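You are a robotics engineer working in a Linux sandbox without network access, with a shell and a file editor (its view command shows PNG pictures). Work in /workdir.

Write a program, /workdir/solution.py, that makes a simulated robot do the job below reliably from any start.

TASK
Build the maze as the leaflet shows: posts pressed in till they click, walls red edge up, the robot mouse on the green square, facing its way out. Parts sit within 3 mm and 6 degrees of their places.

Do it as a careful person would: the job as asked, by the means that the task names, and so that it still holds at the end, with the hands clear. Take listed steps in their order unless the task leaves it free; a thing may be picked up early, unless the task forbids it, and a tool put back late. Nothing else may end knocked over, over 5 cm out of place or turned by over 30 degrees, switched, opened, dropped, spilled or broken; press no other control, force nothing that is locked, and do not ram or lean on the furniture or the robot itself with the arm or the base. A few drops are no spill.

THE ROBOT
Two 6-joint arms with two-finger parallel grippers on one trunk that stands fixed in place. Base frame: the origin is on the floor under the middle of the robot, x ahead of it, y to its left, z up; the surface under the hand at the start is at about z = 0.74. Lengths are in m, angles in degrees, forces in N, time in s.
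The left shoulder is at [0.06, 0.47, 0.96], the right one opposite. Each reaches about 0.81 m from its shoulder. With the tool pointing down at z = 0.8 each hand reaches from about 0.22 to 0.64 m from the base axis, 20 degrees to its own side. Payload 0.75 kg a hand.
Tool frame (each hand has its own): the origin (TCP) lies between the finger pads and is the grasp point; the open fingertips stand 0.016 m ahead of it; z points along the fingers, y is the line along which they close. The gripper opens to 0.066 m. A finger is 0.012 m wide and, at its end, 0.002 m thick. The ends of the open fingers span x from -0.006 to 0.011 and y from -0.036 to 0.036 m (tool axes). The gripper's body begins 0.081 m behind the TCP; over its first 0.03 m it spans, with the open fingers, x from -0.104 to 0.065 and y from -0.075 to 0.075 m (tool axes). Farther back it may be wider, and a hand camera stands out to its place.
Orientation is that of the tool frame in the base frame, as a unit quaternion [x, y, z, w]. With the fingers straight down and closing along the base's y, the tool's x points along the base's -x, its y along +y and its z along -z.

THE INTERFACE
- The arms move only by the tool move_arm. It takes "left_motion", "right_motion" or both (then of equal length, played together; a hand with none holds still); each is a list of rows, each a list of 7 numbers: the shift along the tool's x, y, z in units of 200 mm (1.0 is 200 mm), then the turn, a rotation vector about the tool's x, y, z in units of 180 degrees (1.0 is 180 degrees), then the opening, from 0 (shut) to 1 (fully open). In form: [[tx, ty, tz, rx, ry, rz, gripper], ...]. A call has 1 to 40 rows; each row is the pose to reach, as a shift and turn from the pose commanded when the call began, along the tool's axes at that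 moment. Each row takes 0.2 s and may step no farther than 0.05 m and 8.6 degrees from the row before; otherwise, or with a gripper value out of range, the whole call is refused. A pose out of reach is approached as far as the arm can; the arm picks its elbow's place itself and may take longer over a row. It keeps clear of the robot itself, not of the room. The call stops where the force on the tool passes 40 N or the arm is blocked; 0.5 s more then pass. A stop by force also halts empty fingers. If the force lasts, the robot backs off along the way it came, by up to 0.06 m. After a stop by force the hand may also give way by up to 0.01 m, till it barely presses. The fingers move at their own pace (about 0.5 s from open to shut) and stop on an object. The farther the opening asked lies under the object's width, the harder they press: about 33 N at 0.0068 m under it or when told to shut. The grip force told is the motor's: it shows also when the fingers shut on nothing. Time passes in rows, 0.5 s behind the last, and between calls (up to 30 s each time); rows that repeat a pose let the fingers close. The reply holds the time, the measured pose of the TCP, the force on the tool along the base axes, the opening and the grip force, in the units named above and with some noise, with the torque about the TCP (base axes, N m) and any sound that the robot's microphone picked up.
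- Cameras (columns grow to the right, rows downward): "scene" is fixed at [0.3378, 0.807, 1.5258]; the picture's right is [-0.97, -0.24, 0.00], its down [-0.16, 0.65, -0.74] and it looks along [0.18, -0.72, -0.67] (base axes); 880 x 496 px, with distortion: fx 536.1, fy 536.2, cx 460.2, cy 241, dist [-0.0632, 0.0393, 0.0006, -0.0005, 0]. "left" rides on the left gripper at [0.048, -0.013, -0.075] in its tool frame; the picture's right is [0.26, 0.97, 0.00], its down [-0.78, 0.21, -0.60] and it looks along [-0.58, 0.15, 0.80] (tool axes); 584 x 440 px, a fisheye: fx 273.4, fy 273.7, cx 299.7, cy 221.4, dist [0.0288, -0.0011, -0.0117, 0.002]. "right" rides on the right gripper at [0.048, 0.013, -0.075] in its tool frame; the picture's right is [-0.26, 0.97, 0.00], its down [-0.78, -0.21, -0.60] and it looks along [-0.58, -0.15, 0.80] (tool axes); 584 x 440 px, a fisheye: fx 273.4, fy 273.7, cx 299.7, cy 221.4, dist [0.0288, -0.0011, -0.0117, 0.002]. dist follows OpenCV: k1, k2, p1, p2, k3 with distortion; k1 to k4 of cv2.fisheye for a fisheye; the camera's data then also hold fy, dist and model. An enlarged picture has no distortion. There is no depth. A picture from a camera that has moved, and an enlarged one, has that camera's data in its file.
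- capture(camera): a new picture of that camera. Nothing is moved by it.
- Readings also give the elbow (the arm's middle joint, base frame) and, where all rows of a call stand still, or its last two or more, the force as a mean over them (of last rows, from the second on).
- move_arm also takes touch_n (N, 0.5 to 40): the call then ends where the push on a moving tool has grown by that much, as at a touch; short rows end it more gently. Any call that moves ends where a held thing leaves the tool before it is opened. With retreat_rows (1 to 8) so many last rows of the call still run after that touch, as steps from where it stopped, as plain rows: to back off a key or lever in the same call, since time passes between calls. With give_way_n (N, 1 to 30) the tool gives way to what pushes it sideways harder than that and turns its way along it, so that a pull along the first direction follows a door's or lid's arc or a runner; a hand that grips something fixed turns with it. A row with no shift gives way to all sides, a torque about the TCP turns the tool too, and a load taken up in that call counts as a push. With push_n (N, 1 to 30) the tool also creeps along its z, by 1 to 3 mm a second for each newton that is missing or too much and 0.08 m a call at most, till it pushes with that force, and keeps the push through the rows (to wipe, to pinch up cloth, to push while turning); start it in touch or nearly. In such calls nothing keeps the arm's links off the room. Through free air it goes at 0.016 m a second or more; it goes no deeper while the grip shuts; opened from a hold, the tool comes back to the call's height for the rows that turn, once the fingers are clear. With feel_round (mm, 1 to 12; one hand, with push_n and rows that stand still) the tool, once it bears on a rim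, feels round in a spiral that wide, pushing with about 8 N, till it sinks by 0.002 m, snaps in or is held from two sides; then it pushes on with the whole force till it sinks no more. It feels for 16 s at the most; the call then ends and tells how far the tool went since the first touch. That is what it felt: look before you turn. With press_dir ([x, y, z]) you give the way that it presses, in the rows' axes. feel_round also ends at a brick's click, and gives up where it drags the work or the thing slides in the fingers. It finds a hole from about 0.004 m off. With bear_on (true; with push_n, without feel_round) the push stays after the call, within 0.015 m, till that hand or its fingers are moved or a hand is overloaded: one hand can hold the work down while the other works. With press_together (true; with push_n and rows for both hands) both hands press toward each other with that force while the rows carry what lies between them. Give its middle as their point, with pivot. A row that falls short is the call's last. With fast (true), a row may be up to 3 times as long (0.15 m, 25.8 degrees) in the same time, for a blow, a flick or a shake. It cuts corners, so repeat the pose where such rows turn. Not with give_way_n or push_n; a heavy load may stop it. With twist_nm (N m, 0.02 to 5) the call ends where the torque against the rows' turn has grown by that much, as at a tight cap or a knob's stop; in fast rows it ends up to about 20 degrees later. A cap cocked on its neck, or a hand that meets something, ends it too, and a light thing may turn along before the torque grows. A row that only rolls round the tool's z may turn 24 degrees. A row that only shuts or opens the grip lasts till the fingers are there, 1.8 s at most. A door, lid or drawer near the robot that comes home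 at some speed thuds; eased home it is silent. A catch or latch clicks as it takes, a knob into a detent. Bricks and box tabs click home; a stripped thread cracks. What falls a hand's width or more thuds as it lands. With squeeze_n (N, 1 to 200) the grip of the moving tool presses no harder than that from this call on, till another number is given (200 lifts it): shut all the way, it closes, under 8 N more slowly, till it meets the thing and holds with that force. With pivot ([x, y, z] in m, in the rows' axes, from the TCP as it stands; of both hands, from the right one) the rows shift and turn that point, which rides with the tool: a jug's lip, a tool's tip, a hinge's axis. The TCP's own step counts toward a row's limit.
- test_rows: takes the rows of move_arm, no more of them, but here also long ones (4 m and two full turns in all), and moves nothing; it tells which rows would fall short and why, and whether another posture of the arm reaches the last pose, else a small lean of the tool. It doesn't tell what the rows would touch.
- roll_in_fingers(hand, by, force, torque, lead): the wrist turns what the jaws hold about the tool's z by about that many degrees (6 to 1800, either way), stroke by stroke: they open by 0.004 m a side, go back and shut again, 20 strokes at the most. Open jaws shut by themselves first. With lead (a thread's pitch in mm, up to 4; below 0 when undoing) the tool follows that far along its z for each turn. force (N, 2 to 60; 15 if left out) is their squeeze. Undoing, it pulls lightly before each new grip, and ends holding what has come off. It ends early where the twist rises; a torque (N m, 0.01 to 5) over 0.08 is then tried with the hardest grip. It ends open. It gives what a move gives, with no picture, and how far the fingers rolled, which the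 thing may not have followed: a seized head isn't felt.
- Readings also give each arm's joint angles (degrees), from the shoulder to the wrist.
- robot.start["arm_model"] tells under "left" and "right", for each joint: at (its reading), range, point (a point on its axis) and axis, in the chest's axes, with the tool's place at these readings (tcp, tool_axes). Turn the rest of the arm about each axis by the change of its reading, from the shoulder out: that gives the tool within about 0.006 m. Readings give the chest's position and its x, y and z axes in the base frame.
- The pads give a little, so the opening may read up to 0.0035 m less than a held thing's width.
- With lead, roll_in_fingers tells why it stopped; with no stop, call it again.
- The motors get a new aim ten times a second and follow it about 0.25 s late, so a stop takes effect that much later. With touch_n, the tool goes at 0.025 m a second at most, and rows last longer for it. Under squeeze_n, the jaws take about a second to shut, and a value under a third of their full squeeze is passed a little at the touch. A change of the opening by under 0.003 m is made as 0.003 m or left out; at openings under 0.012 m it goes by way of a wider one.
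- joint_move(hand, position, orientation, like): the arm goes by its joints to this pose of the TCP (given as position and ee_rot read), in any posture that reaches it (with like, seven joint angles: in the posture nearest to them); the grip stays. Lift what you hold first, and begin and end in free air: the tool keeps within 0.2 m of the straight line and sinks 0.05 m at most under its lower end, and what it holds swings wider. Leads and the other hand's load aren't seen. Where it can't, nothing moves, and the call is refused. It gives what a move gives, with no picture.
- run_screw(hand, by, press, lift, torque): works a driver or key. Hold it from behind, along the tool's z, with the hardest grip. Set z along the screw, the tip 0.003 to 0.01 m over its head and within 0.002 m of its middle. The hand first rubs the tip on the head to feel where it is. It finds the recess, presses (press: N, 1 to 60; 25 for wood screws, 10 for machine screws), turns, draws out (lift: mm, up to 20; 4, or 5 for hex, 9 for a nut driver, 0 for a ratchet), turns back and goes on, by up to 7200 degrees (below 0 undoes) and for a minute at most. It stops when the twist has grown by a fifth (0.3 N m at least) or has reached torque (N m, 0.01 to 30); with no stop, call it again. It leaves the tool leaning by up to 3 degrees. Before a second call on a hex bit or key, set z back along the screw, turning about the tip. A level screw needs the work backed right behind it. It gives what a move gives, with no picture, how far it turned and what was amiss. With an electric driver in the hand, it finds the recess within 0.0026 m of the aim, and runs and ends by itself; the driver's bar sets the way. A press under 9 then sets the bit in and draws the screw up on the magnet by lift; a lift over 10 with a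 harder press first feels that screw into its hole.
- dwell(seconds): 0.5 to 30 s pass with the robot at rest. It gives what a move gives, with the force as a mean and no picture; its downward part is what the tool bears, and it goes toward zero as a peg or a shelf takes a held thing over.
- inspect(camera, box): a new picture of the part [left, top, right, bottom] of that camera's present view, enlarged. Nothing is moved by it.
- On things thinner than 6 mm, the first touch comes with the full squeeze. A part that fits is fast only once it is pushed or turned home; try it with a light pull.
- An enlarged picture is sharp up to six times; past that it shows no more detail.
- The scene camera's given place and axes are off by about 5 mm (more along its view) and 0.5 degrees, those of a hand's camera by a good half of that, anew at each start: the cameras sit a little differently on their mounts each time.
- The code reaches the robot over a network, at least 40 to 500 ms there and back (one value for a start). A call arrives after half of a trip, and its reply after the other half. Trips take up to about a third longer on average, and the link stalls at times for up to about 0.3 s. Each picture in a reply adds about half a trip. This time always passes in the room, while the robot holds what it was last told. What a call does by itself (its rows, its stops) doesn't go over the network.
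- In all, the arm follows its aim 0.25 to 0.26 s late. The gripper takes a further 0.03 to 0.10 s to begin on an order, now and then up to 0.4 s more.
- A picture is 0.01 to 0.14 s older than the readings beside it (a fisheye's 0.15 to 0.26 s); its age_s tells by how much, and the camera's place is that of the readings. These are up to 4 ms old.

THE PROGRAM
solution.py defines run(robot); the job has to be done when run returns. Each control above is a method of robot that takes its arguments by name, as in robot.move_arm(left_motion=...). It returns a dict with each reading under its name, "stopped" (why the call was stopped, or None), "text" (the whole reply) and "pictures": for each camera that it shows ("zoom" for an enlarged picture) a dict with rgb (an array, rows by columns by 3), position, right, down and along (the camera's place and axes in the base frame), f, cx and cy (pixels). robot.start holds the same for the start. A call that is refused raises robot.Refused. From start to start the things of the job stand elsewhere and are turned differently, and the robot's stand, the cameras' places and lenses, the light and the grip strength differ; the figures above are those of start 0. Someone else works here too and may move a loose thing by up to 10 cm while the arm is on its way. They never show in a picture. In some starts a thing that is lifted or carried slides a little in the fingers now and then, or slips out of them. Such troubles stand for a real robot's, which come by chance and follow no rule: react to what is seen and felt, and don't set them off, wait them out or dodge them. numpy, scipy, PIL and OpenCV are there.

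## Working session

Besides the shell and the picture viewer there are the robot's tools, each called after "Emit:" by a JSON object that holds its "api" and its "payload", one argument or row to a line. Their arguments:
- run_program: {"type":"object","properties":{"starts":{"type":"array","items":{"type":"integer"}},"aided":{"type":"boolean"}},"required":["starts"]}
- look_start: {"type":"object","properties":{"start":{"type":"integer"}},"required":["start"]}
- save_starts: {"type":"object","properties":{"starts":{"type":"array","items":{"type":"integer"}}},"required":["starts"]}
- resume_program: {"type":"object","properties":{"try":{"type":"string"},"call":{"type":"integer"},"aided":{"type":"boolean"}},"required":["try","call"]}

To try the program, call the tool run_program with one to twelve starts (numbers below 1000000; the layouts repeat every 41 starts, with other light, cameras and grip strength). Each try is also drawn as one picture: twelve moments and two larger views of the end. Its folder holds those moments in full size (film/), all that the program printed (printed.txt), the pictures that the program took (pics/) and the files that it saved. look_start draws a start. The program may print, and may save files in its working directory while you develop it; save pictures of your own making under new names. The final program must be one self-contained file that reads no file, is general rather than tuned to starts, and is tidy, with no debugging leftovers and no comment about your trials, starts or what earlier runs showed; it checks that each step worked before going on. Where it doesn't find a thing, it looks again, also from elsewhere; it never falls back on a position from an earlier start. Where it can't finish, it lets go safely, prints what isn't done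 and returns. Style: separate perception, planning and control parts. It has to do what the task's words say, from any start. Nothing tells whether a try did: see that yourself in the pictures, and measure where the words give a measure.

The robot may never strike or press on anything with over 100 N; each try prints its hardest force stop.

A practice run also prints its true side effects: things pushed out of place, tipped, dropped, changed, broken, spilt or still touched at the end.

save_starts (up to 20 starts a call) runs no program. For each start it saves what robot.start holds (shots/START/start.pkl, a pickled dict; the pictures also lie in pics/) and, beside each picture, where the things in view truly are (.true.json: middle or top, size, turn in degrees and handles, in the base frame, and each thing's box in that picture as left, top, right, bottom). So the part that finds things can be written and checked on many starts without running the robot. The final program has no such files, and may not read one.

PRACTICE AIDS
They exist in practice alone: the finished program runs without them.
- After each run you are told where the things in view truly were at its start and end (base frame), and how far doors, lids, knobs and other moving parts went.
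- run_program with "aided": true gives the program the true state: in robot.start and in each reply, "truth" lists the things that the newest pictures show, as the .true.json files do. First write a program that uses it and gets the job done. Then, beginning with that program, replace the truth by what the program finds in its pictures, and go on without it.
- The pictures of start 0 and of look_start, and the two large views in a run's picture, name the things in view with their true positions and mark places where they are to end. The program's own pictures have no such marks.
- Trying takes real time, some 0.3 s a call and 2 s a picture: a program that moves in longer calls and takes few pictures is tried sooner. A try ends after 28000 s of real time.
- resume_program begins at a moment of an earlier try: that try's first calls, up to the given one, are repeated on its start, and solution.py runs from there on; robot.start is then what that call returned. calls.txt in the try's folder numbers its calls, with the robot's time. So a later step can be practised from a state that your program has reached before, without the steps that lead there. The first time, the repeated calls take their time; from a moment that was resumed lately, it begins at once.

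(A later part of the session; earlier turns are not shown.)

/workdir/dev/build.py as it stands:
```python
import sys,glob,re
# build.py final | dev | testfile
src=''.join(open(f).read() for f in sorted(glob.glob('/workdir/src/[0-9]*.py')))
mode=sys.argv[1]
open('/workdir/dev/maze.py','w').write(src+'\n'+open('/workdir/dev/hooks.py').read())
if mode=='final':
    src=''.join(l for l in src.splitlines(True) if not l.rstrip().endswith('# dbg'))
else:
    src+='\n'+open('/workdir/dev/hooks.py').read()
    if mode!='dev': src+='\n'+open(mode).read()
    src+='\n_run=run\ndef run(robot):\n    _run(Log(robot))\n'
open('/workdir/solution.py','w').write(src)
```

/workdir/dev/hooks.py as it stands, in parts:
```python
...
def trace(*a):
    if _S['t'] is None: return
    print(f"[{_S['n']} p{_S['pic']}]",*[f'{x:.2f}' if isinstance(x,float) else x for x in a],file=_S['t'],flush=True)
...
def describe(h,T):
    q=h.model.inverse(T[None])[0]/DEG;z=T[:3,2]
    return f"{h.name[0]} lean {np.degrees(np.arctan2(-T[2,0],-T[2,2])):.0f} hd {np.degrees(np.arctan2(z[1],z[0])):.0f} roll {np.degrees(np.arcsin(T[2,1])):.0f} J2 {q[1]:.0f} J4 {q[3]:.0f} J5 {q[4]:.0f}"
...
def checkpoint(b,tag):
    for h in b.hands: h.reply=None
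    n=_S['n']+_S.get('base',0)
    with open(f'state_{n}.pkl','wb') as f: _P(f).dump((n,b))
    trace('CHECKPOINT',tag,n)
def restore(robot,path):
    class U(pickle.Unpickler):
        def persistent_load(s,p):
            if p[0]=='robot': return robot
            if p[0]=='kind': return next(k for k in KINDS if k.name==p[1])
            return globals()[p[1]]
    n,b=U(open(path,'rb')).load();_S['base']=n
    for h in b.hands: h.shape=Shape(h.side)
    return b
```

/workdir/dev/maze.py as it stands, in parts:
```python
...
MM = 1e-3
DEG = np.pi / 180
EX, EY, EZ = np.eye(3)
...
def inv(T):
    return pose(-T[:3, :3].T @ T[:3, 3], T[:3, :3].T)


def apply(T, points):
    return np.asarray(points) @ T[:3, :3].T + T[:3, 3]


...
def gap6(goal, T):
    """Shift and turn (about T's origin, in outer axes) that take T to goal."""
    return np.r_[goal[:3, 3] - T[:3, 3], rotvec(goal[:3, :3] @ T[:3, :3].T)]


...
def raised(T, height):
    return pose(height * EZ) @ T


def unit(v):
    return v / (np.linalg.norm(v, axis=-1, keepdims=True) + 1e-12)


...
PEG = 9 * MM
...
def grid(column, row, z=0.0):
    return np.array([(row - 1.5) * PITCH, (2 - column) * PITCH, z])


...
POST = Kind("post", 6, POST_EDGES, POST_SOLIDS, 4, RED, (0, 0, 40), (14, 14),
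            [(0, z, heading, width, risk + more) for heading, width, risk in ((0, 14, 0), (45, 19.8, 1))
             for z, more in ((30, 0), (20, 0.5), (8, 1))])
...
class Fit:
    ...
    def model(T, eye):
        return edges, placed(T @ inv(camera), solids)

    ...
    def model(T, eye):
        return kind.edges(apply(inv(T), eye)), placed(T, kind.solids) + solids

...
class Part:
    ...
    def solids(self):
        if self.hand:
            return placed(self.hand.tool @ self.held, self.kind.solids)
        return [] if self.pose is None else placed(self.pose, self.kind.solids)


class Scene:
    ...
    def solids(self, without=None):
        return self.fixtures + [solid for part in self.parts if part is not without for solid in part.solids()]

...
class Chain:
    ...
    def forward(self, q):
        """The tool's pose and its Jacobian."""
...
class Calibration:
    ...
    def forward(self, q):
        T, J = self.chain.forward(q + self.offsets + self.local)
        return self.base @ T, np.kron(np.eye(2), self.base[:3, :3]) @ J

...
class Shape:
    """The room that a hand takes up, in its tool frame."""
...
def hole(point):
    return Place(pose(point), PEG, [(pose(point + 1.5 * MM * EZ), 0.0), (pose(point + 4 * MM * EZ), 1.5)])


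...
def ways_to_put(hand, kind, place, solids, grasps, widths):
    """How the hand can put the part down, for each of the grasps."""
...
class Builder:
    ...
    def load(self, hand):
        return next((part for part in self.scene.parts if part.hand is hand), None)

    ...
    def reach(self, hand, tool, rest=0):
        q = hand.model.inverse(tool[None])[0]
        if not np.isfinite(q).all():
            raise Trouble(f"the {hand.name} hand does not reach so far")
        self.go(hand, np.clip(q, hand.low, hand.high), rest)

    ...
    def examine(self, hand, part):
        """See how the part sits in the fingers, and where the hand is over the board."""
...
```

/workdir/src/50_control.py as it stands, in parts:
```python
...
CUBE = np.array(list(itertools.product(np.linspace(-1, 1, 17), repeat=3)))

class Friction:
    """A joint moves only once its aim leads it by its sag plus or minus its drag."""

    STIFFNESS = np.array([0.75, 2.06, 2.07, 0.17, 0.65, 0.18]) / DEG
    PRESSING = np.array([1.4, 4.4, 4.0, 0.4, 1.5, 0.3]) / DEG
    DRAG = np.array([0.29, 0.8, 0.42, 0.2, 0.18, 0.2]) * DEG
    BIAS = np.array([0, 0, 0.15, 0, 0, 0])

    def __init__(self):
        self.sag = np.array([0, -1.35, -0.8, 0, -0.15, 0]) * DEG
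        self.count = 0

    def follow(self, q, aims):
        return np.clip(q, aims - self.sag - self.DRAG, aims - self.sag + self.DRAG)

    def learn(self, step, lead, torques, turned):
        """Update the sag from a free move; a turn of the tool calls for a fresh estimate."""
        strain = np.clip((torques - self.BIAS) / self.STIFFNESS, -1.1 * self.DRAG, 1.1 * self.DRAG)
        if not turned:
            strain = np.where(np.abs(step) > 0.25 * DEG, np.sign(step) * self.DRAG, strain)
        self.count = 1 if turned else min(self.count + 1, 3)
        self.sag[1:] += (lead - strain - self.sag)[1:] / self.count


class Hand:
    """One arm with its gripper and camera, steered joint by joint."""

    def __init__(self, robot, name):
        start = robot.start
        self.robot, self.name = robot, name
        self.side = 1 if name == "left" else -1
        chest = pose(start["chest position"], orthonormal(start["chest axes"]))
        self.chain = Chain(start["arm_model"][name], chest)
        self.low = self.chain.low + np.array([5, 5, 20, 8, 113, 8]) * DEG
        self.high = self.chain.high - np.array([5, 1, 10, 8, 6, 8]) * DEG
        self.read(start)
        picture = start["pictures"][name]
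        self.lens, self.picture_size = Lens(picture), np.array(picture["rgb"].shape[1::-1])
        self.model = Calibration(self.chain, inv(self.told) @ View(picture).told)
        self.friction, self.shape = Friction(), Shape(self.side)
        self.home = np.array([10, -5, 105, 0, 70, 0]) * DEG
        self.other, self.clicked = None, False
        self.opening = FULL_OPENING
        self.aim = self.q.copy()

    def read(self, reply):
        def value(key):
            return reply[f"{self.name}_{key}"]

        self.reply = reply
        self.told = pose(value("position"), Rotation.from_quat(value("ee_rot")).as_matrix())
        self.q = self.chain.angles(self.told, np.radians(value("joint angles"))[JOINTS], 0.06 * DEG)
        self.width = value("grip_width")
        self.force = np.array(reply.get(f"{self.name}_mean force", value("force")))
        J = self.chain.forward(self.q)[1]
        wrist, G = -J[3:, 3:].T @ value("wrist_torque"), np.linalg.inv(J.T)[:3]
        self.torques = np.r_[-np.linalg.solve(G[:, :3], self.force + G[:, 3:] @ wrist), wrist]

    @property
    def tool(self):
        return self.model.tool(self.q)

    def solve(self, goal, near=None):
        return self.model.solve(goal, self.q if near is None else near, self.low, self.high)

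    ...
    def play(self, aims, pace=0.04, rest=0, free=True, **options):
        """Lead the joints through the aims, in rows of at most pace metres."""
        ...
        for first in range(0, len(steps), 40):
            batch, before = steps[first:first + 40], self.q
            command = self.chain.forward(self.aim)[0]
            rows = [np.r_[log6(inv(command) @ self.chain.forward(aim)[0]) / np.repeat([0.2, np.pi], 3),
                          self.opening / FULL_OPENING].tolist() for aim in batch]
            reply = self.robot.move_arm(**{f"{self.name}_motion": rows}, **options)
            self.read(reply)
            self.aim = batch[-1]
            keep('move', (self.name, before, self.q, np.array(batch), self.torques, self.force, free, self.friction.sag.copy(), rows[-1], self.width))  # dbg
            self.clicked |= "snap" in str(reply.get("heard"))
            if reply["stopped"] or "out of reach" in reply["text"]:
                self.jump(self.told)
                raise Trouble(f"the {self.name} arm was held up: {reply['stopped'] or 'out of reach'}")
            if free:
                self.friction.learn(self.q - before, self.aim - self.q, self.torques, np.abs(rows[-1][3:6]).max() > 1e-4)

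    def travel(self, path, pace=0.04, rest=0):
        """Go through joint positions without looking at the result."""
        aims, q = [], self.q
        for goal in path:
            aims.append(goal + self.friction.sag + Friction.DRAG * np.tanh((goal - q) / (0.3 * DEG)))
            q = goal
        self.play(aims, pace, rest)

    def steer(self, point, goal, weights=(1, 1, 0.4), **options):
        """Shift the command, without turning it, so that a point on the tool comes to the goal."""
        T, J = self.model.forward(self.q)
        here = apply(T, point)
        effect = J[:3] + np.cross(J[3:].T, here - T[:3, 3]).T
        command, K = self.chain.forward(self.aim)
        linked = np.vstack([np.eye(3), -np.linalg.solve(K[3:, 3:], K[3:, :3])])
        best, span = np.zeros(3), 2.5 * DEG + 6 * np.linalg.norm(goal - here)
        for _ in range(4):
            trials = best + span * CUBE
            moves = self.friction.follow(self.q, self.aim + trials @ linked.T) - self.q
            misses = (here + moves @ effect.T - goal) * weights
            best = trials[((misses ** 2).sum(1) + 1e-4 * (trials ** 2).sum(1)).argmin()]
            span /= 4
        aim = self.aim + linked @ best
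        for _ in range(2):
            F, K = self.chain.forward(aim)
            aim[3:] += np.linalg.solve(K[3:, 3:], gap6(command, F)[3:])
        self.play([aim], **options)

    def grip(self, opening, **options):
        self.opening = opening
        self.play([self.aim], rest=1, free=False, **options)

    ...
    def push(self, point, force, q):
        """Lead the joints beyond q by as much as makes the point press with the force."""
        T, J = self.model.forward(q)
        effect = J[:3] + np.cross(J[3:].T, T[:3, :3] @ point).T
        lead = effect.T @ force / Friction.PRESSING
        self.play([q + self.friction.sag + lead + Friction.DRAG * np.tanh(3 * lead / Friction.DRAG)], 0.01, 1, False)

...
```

```bash
cd /workdir && python3 - <<'E'
import re
s=open('src/50_control.py').read()
a=s.index('class Friction:');b=s.index('class Hand:')
s=s[:a]+'''class Friction:
    """A joint moves only once its aim leads it by its sag plus or minus its drag.

    Both grow with the weight's lever.  Each turn of the tool leaves the motors'
    aims a little off; that offset is learnt anew from the moves that follow.
    """

    SAG = np.array([0, 2.4, 1.85, 2.5, 1.2, 0]) * DEG
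    DRAG = np.array([0.29, 0, 0.42, 0.2, 0.18, 0.2]) * DEG
    LOAD_DRAG = np.array([0, 1.35, 0, 0, 0, 0]) * DEG
    STIFFNESS = np.array([1.4, 4.4, 4.0, 0.4, 1.5, 0.3]) / DEG

    def __init__(self, chain):
        self.chain, self.offset = chain, np.zeros(6)

    def band(self, q, fine=True):
        """Sag and drag in a posture."""
        levers = self.chain.forward(q)[1][2]
        return self.SAG * levers + fine * self.offset, self.DRAG + self.LOAD_DRAG * np.abs(levers)

    def follow(self, q, aims, fine=True):
        sag, drag = self.band(q, fine)
        return np.clip(q, aims - sag - drag, aims - sag + drag)

    def learn(self, before, aims, after, turned):
        q = before
        for aim in aims:
            q = self.follow(q, aim, not turned)
        if turned:
            self.offset = (q - after) * [0, 1, 1, 1, 1, 1]
            return
        sag, drag = self.band(after)
        lead, step = aims[-1] - after - sag, after - before
        edge = np.where(np.abs(step) > 0.4 * drag, np.sign(step) * drag, np.clip(lead, -drag, drag))
        self.offset[1:] += 0.6 * (lead - edge)[1:]


'''+s[b:]
s=s.replace("self.friction, self.shape = Friction(), Shape(self.side)","self.friction, self.shape = Friction(self.chain), Shape(self.side)")
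s=s.replace('''        J = self.chain.forward(self.q)[1]
        wrist, G = -J[3:, 3:].T @ value("wrist_torque"), np.linalg.inv(J.T)[:3]
        self.torques = np.r_[-np.linalg.solve(G[:, :3], self.force + G[:, 3:] @ wrist), wrist]
''','')
s=s.replace("np.array(batch), self.torques, self.force, free, self.friction.sag.copy(), rows[-1], self.width))","np.array(batch), np.array(self.friction.band(self.q)), self.force, free, self.friction.offset.copy(), rows[-1], self.width))")
s=s.replace("self.friction.learn(self.q - before, self.aim - self.q, self.torques, np.abs(rows[-1][3:6]).max() > 1e-4)","self.friction.learn(before, batch, self.q, np.abs(np.array(rows)[:, 3:6]).max() > 3e-4)")
s=s.replace('''            aims.append(goal + self.friction.sag + Friction.DRAG * np.tanh((goal - q) / (0.3 * DEG)))
''','''            sag, drag = self.friction.band(goal, False)
            aims.append(goal + sag + drag * np.tanh((goal - q) / (0.3 * DEG)))
''')
a=s.index('    def steer(');b=s.index('    def grip(')
s=s[:a]+'''    def shifted(self, step):
        """The aims after the first three joints' step, with the tool's turn kept."""
        command, aim = self.chain.forward(self.aim)[0], self.aim + np.r_[step, 0, 0, 0]
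        for _ in range(3):
            F, J = self.chain.forward(aim)
            aim[3:] += np.linalg.solve(J[3:, 3:], gap6(command, F)[3:])
        return aim

    def steer(self, point, goal, weights=(1, 1, 0.4), sinking=False, **options):
        """Shift the command, without turning it, so that a point on the tool comes to the goal.

        When sinking, the shoulder is left on the verge of going down, so that
        the next step down has no slack to take up and goes straight.
        """
        T, J = self.model.forward(self.q)
        here = apply(T, point)
        effect = J[:3] + np.cross(J[3:].T, here - T[:3, 3]).T
        K = self.chain.forward(self.aim)[1]
        linked = np.vstack([np.eye(3), -np.linalg.solve(K[3:, 3:], K[3:, :3])])
        verge = sum(self.friction.band(self.q))[1]
        best, span = np.zeros(3), 2.5 * DEG + 6 * np.linalg.norm(goal - here)
        for _ in range(4):
            trials = best + span * CUBE
            aims = self.aim + trials @ linked.T
            ends = self.friction.follow(self.q, aims)
            misses = (here + (ends - self.q) @ effect.T - goal) * weights
            slack = 0.15 * sinking * (verge - (aims - ends)[:, 1])
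            best = trials[((misses ** 2).sum(1) + slack ** 2 + 1e-3 * (trials ** 2).sum(1)).argmin()]
            span /= 4
        self.play([self.shifted(best)], rest=int(np.abs(best).max() > 1.5 * DEG), **options)

'''+s[b:]
s=s.replace('''        lead = effect.T @ force / Friction.PRESSING
        self.play([q + self.friction.sag + lead + Friction.DRAG * np.tanh(3 * lead / Friction.DRAG)], 0.01, 1, False)''','''        lead, (sag, drag) = effect.T @ force / Friction.STIFFNESS, self.friction.band(q)
        self.play([q + sag + lead + drag * np.tanh(3 * lead / drag)], 0.01, 1, False)''')
open('src/50_control.py','w').write(s)
h=open('dev/hooks.py').read()
h=h.replace("    for h in b.hands: h.shape=Shape(h.side)\n","    for h in b.hands:\n        h.shape=Shape(h.side)\n        if not hasattr(h.friction,'offset'): h.friction=Friction(h.chain)\n")
open('dev/hooks.py','w').write(h)
E
cat > dev/e11.py <<'E'
def run(robot):
    b=restore(robot,'/workdir/runs/038_start0/state_83.pkl')
    hand=b.hands[0];part=b.load(hand)
    foot=np.array([0,0,-PEG])
    for hp in((2,1),(2,2),(1,1)):
        place=hole(grid(*hp))
        w=ways_to_put(hand,POST,place,b.scene.solids(part),inv(part.held)[None],np.array([part.width]))
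        if not np.isfinite(w.costs[0]): trace('no way',hp);continue
        stop=w.parts[0];trace('==',hp,describe(hand,w.tools[0]))
        mouth=grid(*hp)
        out=unit((mouth-apply(hand.model.base,hand.chain.points[1]))*[1,1,0]);side=np.cross(EZ,out);B=np.array([out,side,EZ])
        b.reach(hand,raised(stop,25.5*MM)@inv(part.held),rest=3)
        for r,t in((-2,0),(-2,0),(-2,0.7),(-2,-0.7),(-2,1.4),(-2,-1.4),(-3.5,0),(-0.7,0)):
            hand.play([hand.aim],rest=1,free=False)
            b.examine(hand,part)
            point=apply(part.held,foot);land=mouth+(r*out+t*side)*MM
            m=lambda:B@(apply(hand.tool,point)-land)/MM
            trace('trial',r,t,'start',m(),'twist',gap6(stop,hand.tool@part.held)[3:]/DEG)
            for h in(9,5,2):
                hand.steer(point,land+h*MM*EZ,sinking=True);trace('  h',h,m(),hand.friction.offset/DEG)
            for k in range(3):
                e=m()
                if abs(e[1])<0.35 and abs(e[0])<1: break
                hand.steer(point,land+max(e[2]-0.3,1)*MM*EZ,sinking=True);trace('  fix',m())
            for k in range(4):
                hand.play([hand.shifted(np.array([0,0.3,0.15])*DEG)],rest=1,free=False)
                e=m()+[r,t,0];trace('    sweep',e,B@hand.force)
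                if e[2]<-2.5: break
            trace('RESULT',r,t,e[2]<-2.5,k)
            start=apply(hand.tool,point)
            for z in(2*MM,17*MM): hand.steer(point,np.r_[start[:2],z],free=z>5*MM)
E
python3 dev/build.py dev/e11.py
```

```text
(no output)
```

Emit:
{"api": "resume_program", "payload": {
  "try": "038_start0",
  "call": 83,
  "aided": true
}}

```text
start 0: the program ran to its end; ended at 268 s after 198 calls; force stops 0; side effects: maze post5 is still touched; picture: runs/039_start0/film.png
truly, at the start (base frame, m): maze wall middle [0.344, -0.26, 0.76], turned -89.0 degrees; maze wall middle [0.395, -0.229, 0.76], turned -70.0 degrees; maze wall middle [0.472, -0.284, 0.76], turned -82.0 degrees; maze wall middle [0.537, -0.32, 0.76], turned -111.0 degrees; maze wall middle [0.61, -0.316, 0.76], turned -99.0 degrees; maze wall middle [0.704, -0.334, 0.76], turned -105.0 degrees; goal beacon middle [0.645, 0.265, 0.77], turned 90.0 degrees; robot mouse middle [0.603, 0.413, 0.756], turned -50.0 degrees; maze post middle [0.455, 0.325, 0.768], turned -90.0 degrees; maze post middle [0.505, 0.325, 0.768], turned -90.0 degrees; maze post middle [0.555, 0.325, 0.768], turned -90.0 degrees; maze post middle [0.455, 0.275, 0.768], turned -90.0 degrees; maze post middle [0.505, 0.275, 0.768], turned -90.0 degrees; maze post middle [0.555, 0.275, 0.768], turned -90.0 degrees
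truly, at the end (base frame, m): maze wall middle [0.344, -0.26, 0.76], turned -89.0 degrees; maze wall middle [0.395, -0.229, 0.76], turned -70.0 degrees; maze wall middle [0.472, -0.284, 0.76], turned -82.0 degrees; maze wall middle [0.537, -0.32, 0.76], turned -111.0 degrees; maze wall middle [0.61, -0.316, 0.76], turned -99.0 degrees; maze wall middle [0.704, -0.334, 0.76], turned -105.0 degrees; goal beacon middle [0.645, 0.265, 0.77], turned 90.0 degrees; robot mouse middle [0.603, 0.413, 0.756], turned -50.0 degrees; maze post middle [0.455, 0.325, 0.768], turned -90.0 degrees; maze post middle [0.505, 0.325, 0.768], turned -90.0 degrees; maze post middle [0.555, 0.325, 0.768], turned -90.0 degrees; maze post middle [0.455, 0.275, 0.768], turned -90.0 degrees; maze post middle [0.505, 0.275, 0.768], turned -90.0 degrees; maze post middle [0.52, 0.087, 0.794], turned -169.0 degrees; leaflet middle [0.85, 0.022, 0.873], turned -93.0 degrees
```

```bash
cd /workdir && cut -c1-190 runs/039_start0/trace.txt | head -150; grep -E "RESULT|==" runs/039_start0/trace.txt
```

```text
[0 p0] == (2, 1) l lean 29 hd -44 roll 1 J2 56 J4 -1 J5 43
[3 p1] examine 164 186 slip [ 0.17  0.04 -0.38 -0.03 -0.13  0.19] board 165 183 [ 0.28 -0.1  -0.08] at [-46.76  -1.98  26.3 ] TRUE d [ 0.8 -1.  -0.8] dyaw 0.2 tilt 0/0.1
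[3 p1] trial -2 0 start [ 2.17 -2.63 17.3 ] twist [-0.03  0.11  0.18]
[4 p1]   h 9 [ 1.98 -0.09 13.22] [-0.   -0.14  0.4   0.09  0.02 -0.18]
[5 p1]   h 5 [-1.21 -0.02  3.95] [-0.   -0.14  0.2   0.09  0.1  -0.18]
[6 p1]   h 2 [-0.51 -0.17  2.2 ] [-0.   -0.09  0.2   0.09  0.14 -0.18]
[7 p1]     sweep [-1.8   0.07 -0.14] [ 2.83 -0.12  3.3 ]
[8 p1]     sweep [-1.62  0.26 -3.92] [-0.91 -0.92  2.7 ]
[8 p1] RESULT -2 0 True 1
[12 p2] examine 159 184 slip [-1.64  0.36  0.81 -0.5  -3.09  0.6 ] board 146 171 [0.08 0.13 0.1 ] at [-46.7    2.13  20.88] TRUE d [ 1.  -0.2 -0.4] dyaw -0.6 tilt 1/1.1
[12 p2] trial -2 0 start [-0.57  0.4  11.88] twist [0.11 1.1  0.36]
[13 p2]   h 9 [ 1.48 -1.53 13.25] [-0.   -0.09 -0.21  0.22  0.26 -0.25]
[14 p2]   h 5 [ 2.07 -2.4   5.03] [-0.   -0.09 -0.17  0.22  0.28 -0.32]
[15 p2]   h 2 [ 2.3  -1.45  5.43] [-0.    0.04 -0.17  0.22  0.23 -0.29]
[16 p2]   fix [ 0.53 -1.08  4.61]
[17 p2]   fix [ 1.94 -1.15  6.08]
[18 p2]   fix [ 2.26 -0.78  6.2 ]
[19 p2]     sweep [ 2.25 -0.04  6.93] [-4.95 -0.17  2.8 ]
[20 p2]     sweep [ 2.63 -0.02  4.26] [-7.   -0.25  2.2 ]
[21 p2]     sweep [ 3.71 -0.02  1.31] [-5.02  0.18  2.4 ]
[22 p2]     sweep [4.3  0.12 0.35] [-8.41 -0.55  4.5 ]
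[22 p2] RESULT -2 0 False 3
[26 p3] examine 158 184 slip [ 0.06  0.05 -0.02 -0.1   0.12  0.06] board 155 181 [0.16 0.26 0.14] at [-44.31  -1.09  20.41] TRUE d [ 0.7 -0.9 -0.9] dyaw -0.6 tilt 1/1.4
[26 p3] trial -2 0.70 start [ 3.43 -0.82 11.41] twist [0.09 1.41 0.44]
[27 p3]   h 9 [ 4.2   0.23 11.66] [-0.    0.04 -0.26  0.22  0.24 -0.52]
[28 p3]   h 5 [2.91 0.52 3.03] [-0.    0.04 -0.34  0.26  0.36 -0.26]
[29 p3]   h 2 [ 1.59 -0.25  2.74] [-0.    0.04 -0.34  0.24  0.32 -0.12]
[30 p3]   fix [ 2.51 -0.88  3.66]
[31 p3]   fix [ 3.28 -1.42  4.49]
[32 p3]   fix [ 3.13 -0.01  6.03]
[33 p3]     sweep [2.75 0.66 6.85] [ 0.85 -0.98 -0.6 ]
[34 p3]     sweep [4.9  0.62 7.6 ] [ 0.99 -0.28  1.4 ]
[35 p3]     sweep [6.04 0.67 8.08] [-2.75 -0.79  1.9 ]
[36 p3]     sweep [7.19 0.61 7.45] [0.64 0.07 2.7 ]
[36 p3] RESULT -2 0.70 False 3
[40 p4] examine 157 184 slip [-0.06  0.06  0.2  -0.04  0.11  0.03] board 176 189 [-0.09  0.2  -0.09] at [-40.98  -3.96  20.23] TRUE d [ 0.5 -0.1 -0.7] dyaw -0.5 tilt 2/1.8
[40 p4] trial -2 -0.70 start [ 7.87  0.93 11.23] twist [0.33 1.74 0.48]
[41 p4]   h 9 [ 1.87 -1.74  8.82] [-0.   -0.03  0.08  0.27  0.17 -0.22]
[42 p4]   h 5 [ 2.06 -0.8   2.74] [-0.   -0.03  0.02  0.27  0.24 -0.19]
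[43 p4]   h 2 [ 1.16 -0.66  2.26] [-0.   -0.03  0.02  0.27  0.17 -0.19]
[44 p4]   fix [1.44 0.06 2.38]
[45 p4]   fix [1.68 0.67 2.7 ]
[46 p4]   fix [2.06 0.34 3.11]
[47 p4]     sweep [ 1.05 -1.39  2.65] [-12.73   1.05   2.4 ]
[48 p4]     sweep [ 1.93 -1.33  0.1 ] [-10.75   0.22   3.1 ]
[49 p4]     sweep [ 3.35 -1.53  0.19] [-10.97   0.85   4.2 ]
[50 p4]     sweep [ 4.93 -1.75 -0.02] [-16.48   0.54   6.9 ]
[50 p4] RESULT -2 -0.70 False 3
[54 p5] examine 158 184 slip [ 0.57  0.06 -0.5  -0.12  0.88 -0.01] board 167 188 [0.31 0.1  0.25] at [-46.69  -5.16  22.34] TRUE d [ 1.  -0.7 -0.8] dyaw -0.5 tilt 1/1.2
[54 p5] trial -2 1.40 start [ 4.54 -6.05 13.34] twist [-0.55  1.11  0.46]
[55 p5]   h 9 [ 2.89 -2.04 11.09] [-0.   -0.13  0.26  0.19  0.11 -0.25]
[56 p5]   h 5 [ 1.98 -1.06  3.1 ] [-0.   -0.13  0.16  0.19  0.18 -0.27]
[57 p5]   h 2 [2.23 0.17 3.19] [-0.   -0.13  0.16  0.19  0.15 -0.18]
[58 p5]   fix [0.78 0.4  2.51]
[59 p5]   fix [ 1.08 -0.48  3.21]
[60 p5]   fix [ 1.78 -1.07  3.43]
[61 p5]     sweep [1.91 0.23 4.27] [-3.46 -0.37  2.8 ]
[62 p5]     sweep [3.05 0.28 3.83] [-4.6   0.18  3.3 ]
[63 p5]     sweep [4.07 0.62 0.82] [ 1.56 -0.27  2.  ]
[64 p5]     sweep [4.88 0.81 0.25] [-1.9  -1.21  5.9 ]
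[64 p5] RESULT -2 1.40 False 3
[68 p6] examine 155 184 slip [ 0.13  0.02 -0.17 -0.1   0.05  0.01] board 167 191 [0.12 0.28 0.12] at [-42.53  -2.28  22.36] TRUE d [ 0.9 -0.6 -0.9] dyaw -0.6 tilt 1/1.3
[68 p6] trial -2 -1.40 start [ 5.43  1.74 13.37] twist [-0.51  1.2   0.45]
[69 p6]   h 9 [ 1.71 -0.2  10.87] [-0.   -0.04  0.12  0.17  0.16 -0.08]
[70 p6]   h 5 [ 1.68 -0.25  3.78] [-0.   -0.04  0.08  0.17  0.18 -0.05]
[71 p6]   h 2 [ 1.85 -0.39  3.77] [-0.   -0.    0.08  0.17  0.14 -0.03]
[72 p6]   fix [ 1.91 -0.48  3.77]
[73 p6]   fix [ 0.26 -0.77  2.89]
[74 p6]   fix [ 1.32 -0.23  3.35]
[75 p6]     sweep [ 0.76 -1.16  4.14] [-7.85 -0.12  1.7 ]
[76 p6]     sweep [ 1.52 -0.69  0.28] [-8.48 -0.19  2.4 ]
[77 p6]     sweep [ 2.55 -1.2   0.32] [-7.56 -0.68  4.9 ]
[78 p6]     sweep [ 4.44 -1.12  0.07] [-7.07 -0.18  7.4 ]
[78 p6] RESULT -2 -1.40 False 3
[82 p7] examine 157 185 slip [ 0.15  0.02 -0.02  0.    0.43  0.03] board 167 186 [0.07 0.1  0.31] at [-44.78  -2.09  20.51] TRUE d [ 1.  -0.7 -0. ] dyaw -0.5 tilt 1/1.2
[82 p7] trial -3.50 0 start [ 5.13 -1.12 11.51] twist [-0.92  0.83  0.51]
[83 p7]   h 9 [ 1.89  0.89 10.94] [-0.    0.09 -0.1   0.06  0.19 -0.04]
[84 p7]   h 5 [3.43 0.89 6.19] [-0.    0.09  0.14  0.13  0.07  0.02]
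[85 p7]   h 2 [1.75 0.81 0.74] [-0.    0.09  0.16  0.12  0.08  0.07]
[86 p7]   fix [1.   0.69 0.17]
[87 p7]   fix [1.17 0.76 0.19]
[88 p7]   fix [1.23 0.56 0.29]
[89 p7]     sweep [-1.24  0.8  -2.25] [-10.05   0.79   2.1 ]
[90 p7]     sweep [-0.92  0.46 -5.14] [-7.64  0.38  2.9 ]
[90 p7] RESULT -3.50 0 True 1
[94 p8] examine 155 183 slip [-1.    0.14  0.64 -0.33 -1.58 -0.22] board 169 186 [-0.05  0.05  0.26] at [-46.98  -0.03  23.59] TRUE d [ 0.4 -0.9 -0.1] dyaw -0.2 tilt 2/1.7
[94 p8] trial -0.70 0 start [-0.52 -1.2  14.59] twist [-0.32  1.69 -0.17]
[95 p8]   h 9 [ 3.08 -1.29  9.82] [-0.    0.01  0.22  0.1   0.06 -0.17]
[96 p8]   h 5 [2.31 0.19 5.11] [-0.    0.01  0.41  0.1  -0.07 -0.13]
[97 p8]   h 2 [1.51 0.48 1.64] [-0.    0.01  0.41  0.15 -0.07 -0.07]
[98 p8]   fix [ 2.59 -0.01  2.02]
[99 p8]   fix [0.79 0.24 1.11]
[100 p8]     sweep [0.92 0.22 1.66] [3.89 0.52 1.1 ]
[101 p8]     sweep [ 2.85 -0.16  2.29] [-0.07  0.49  2.6 ]
[102 p8]     sweep [ 3.01 -0.29  0.39] [-1.84  0.41  4.7 ]
[103 p8]     sweep [ 4.81 -0.22  0.53] [0.21 0.07 6.9 ]
[103 p8] RESULT -0.70 0 False 3
[105 p8] no way (2, 2)
[105 p8] == (1, 1) l lean 26 hd -46 roll -0 J2 45 J4 7 J5 37
[108 p9] examine 175 184 slip [ 0.39 -0.03 -0.12  0.03  0.81 -0.18] board 216 255 [ 0.61 -0.34  0.19] at [-41.49  90.88  28.3 ] TRUE d [ 0.4 -0.8 -0.8] dyaw -0.4 tilt 1/0.6
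[108 p9] trial -2 0 start [ 4.07  2.92 19.3 ] twist [-0.45 -0.4  -0.38]
[109 p9]   h 9 [ 1.95  0.15 11.11] [ 0.   -0.22  0.73  0.43 -0.24 -0.26]
[110 p9]   h 5 [-1.38 -0.15  3.77] [ 0.   -0.22  0.55  0.43 -0.22 -0.26]
[111 p9]   h 2 [-0.4  -0.31  2.24] [ 0.   -0.2   0.55  0.43 -0.23 -0.26]
[112 p9]     sweep [-2.09 -0.94  0.36] [1.74 0.39 4.8 ]
[113 p9]     sweep [-0.63 -0.93  0.24] [-4.08  0.41  7.6 ]
[114 p9]     sweep [-0.32  0.39 -3.7 ] [4.04 0.59 2.9 ]
[114 p9] RESULT -2 0 True 2
[118 p10] examine 170 181 slip [-0.99  0.29  0.39 -0.74 -1.69 -0.4 ] board 201 243 [0.19 0.29 0.28] at [-47.6   89.69  25.92] TRUE d [ 0.4 -0.5 -0.4] dyaw -0.4 tilt 1/1.2
[118 p10] trial -2 0 start [ 0.   -1.86 16.92] twist [-0.87 -0.81 -0.4 ]
[119 p10]   h 9 [ 1.31 -0.14  9.1 ] [ 0.   -0.07  0.16  0.12 -0.03 -0.1 ]
[120 p10]   h 5 [ 0.32 -0.27  5.36] [ 0.   -0.07  0.2   0.02 -0.05  0.  ]
[121 p10]   h 2 [ 0.08 -0.37  4.12] [ 0.    0.09  0.12 -0.07 -0.06  0.  ]
[122 p10]   fix [-0.44  0.07  2.56]
[123 p10]     sweep [-1.78  1.16  0.52] [ 3.76 -0.8   3.4 ]
[124 p10]     sweep [-1.04  1.03 -2.14] [ 2.85 -0.64  3.8 ]
[125 p10]     sweep [-0.93  1.05 -4.41] [ 2.69 -1.55  2.3 ]
[125 p10] RESULT -2 0 True 2
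[129 p11] examine 177 180 slip [-0.91 -0.17  0.45  0.09 -1.5  -0.51] board 199 236 [ 0.09  0.22 -0.06] at [-44.69  92.48  24.65] TRUE d [ 0.7 -0.6 -0.2] dyaw 0.3 tilt 0/0.4
[129 p11] trial -2 0.70 start [ 0.71  1.37 15.65] twist [ 0.39 -0.04 -0.72]
[130 p11]   h 9 [2.24 2.18 8.39] [ 0.   -0.01  0.21 -0.28 -0.13  0.44]
[131 p11]   h 5 [1.77 1.45 5.2 ] [ 0.   -0.01  0.33 -0.28 -0.16  0.44]
[132 p11]   h 2 [0.65 1.56 2.34] [ 0.   -0.01  0.4  -0.27 -0.19  0.44]
[133 p11]   fix [0.34 1.18 1.64]
[134 p11]   fix [-0.18  0.89  0.94]
[135 p11]   fix [-0.35  0.77  0.44]
[136 p11]     sweep [-1.39  1.05 -1.59] [2.6  0.45 3.2 ]
[137 p11]     sweep [-1.1   1.   -4.07] [2.24 1.06 3.3 ]
[137 p11] RESULT -2 0.70 True 1
[141 p12] examine 166 176 slip [-0.93  0.03  0.36 -0.19 -1.69 -0.32] board 187 231 [ 0.2   0.18 -0.02] at [-45.6   90.94  23.44] TRUE d [ 0.9 -0.4 -0.9] dyaw -0.4 tilt 2/1.9
[141 p12] trial -2 -0.70 start [ 1.24  0.98 14.44] twist [ 1.55  1.18 -1.42]
[142 p12]   h 9 [ 2.03 -0.11  7.55] [ 0.   -0.29  0.62 -0.08 -0.3   0.55]
[143 p12]   h 5 [ 2.43 -0.09  5.02] [ 0.   -0.29  0.82 -0.09 -0.36  0.44]
[144 p12]   h 2 [-0.17 -0.18  0.55] [ 0.   -0.29  0.69 -0.1  -0.25  0.31]
[145 p12]     sweep [-1.34 -0.94  0.51] [ 2.51 -1.18  5.3 ]
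[146 p12]     sweep [-0.   -1.13  0.43] [1.72 1.53 6.6 ]
[147 p12]     sweep [ 1.51 -1.    0.39] [4.79 0.3  8.1 ]
[148 p12]     sweep [ 2.5  -1.05  0.39] [ 0.12  0.49 10.6 ]
[148 p12] RESULT -2 -0.70 False 3
[152 p13] examine 173 184 slip [ 2.65 -0.31 -1.37  0.12  4.77 -0.92] board 192 242 [0.4  0.41 0.1 ] at [-48.15  92.08  26.46] TRUE d [ 0.5 -0.7  0.1] dyaw 0.2 tilt 3/2.9
[152 p13] trial -2 1.40 start [-2.21 -1.84 17.47] twist [-1.6  -2.42 -1.84]
[153 p13]   h 9 [ 0.55  0.39 10.63] [ 0.   -0.16  0.44 -0.06 -0.24  0.21]
[154 p13]   h 5 [0.95 0.97 6.26] [ 0.   -0.11  0.44 -0.32 -0.15  0.31]
[155 p13]   h 2 [-0.33  0.53  2.3 ] [ 0.   -0.07  0.44 -0.32 -0.17  0.31]
[156 p13]   fix [0.41 0.56 2.33]
[157 p13]   fix [0.4  0.58 0.83]
[158 p13]   fix [0.68 0.56 0.73]
[159 p13]     sweep [-0.9   1.02 -2.27] [-6.53  0.09  2.3 ]
[160 p13]     sweep [-0.96  1.42 -5.07] [-1.85 -0.74  3.  ]
[160 p13] RESULT -2 1.40 True 1
[0 p0] == (2, 1) l lean 29 hd -44 roll 1 J2 56 J4 -1 J5 43
[8 p1] RESULT -2 0 True 1
[22 p2] RESULT -2 0 False 3
[36 p3] RESULT -2 0.70 False 3
[50 p4] RESULT -2 -0.70 False 3
[64 p5] RESULT -2 1.40 False 3
[78 p6] RESULT -2 -1.40 False 3
[90 p7] RESULT -3.50 0 True 1
[103 p8] RESULT -0.70 0 False 3
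[105 p8] == (1, 1) l lean 26 hd -46 roll -0 J2 45 J4 7 J5 37
[114 p9] RESULT -2 0 True 2
[125 p10] RESULT -2 0 True 2
[137 p11] RESULT -2 0.70 True 1
[148 p12] RESULT -2 -0.70 False 3
[160 p13] RESULT -2 1.40 True 1
[171 p14] RESULT -2 -1.40 False 3
[185 p15] RESULT -3.50 0 False 3
[196 p16] RESULT -0.70 0 False 3
```

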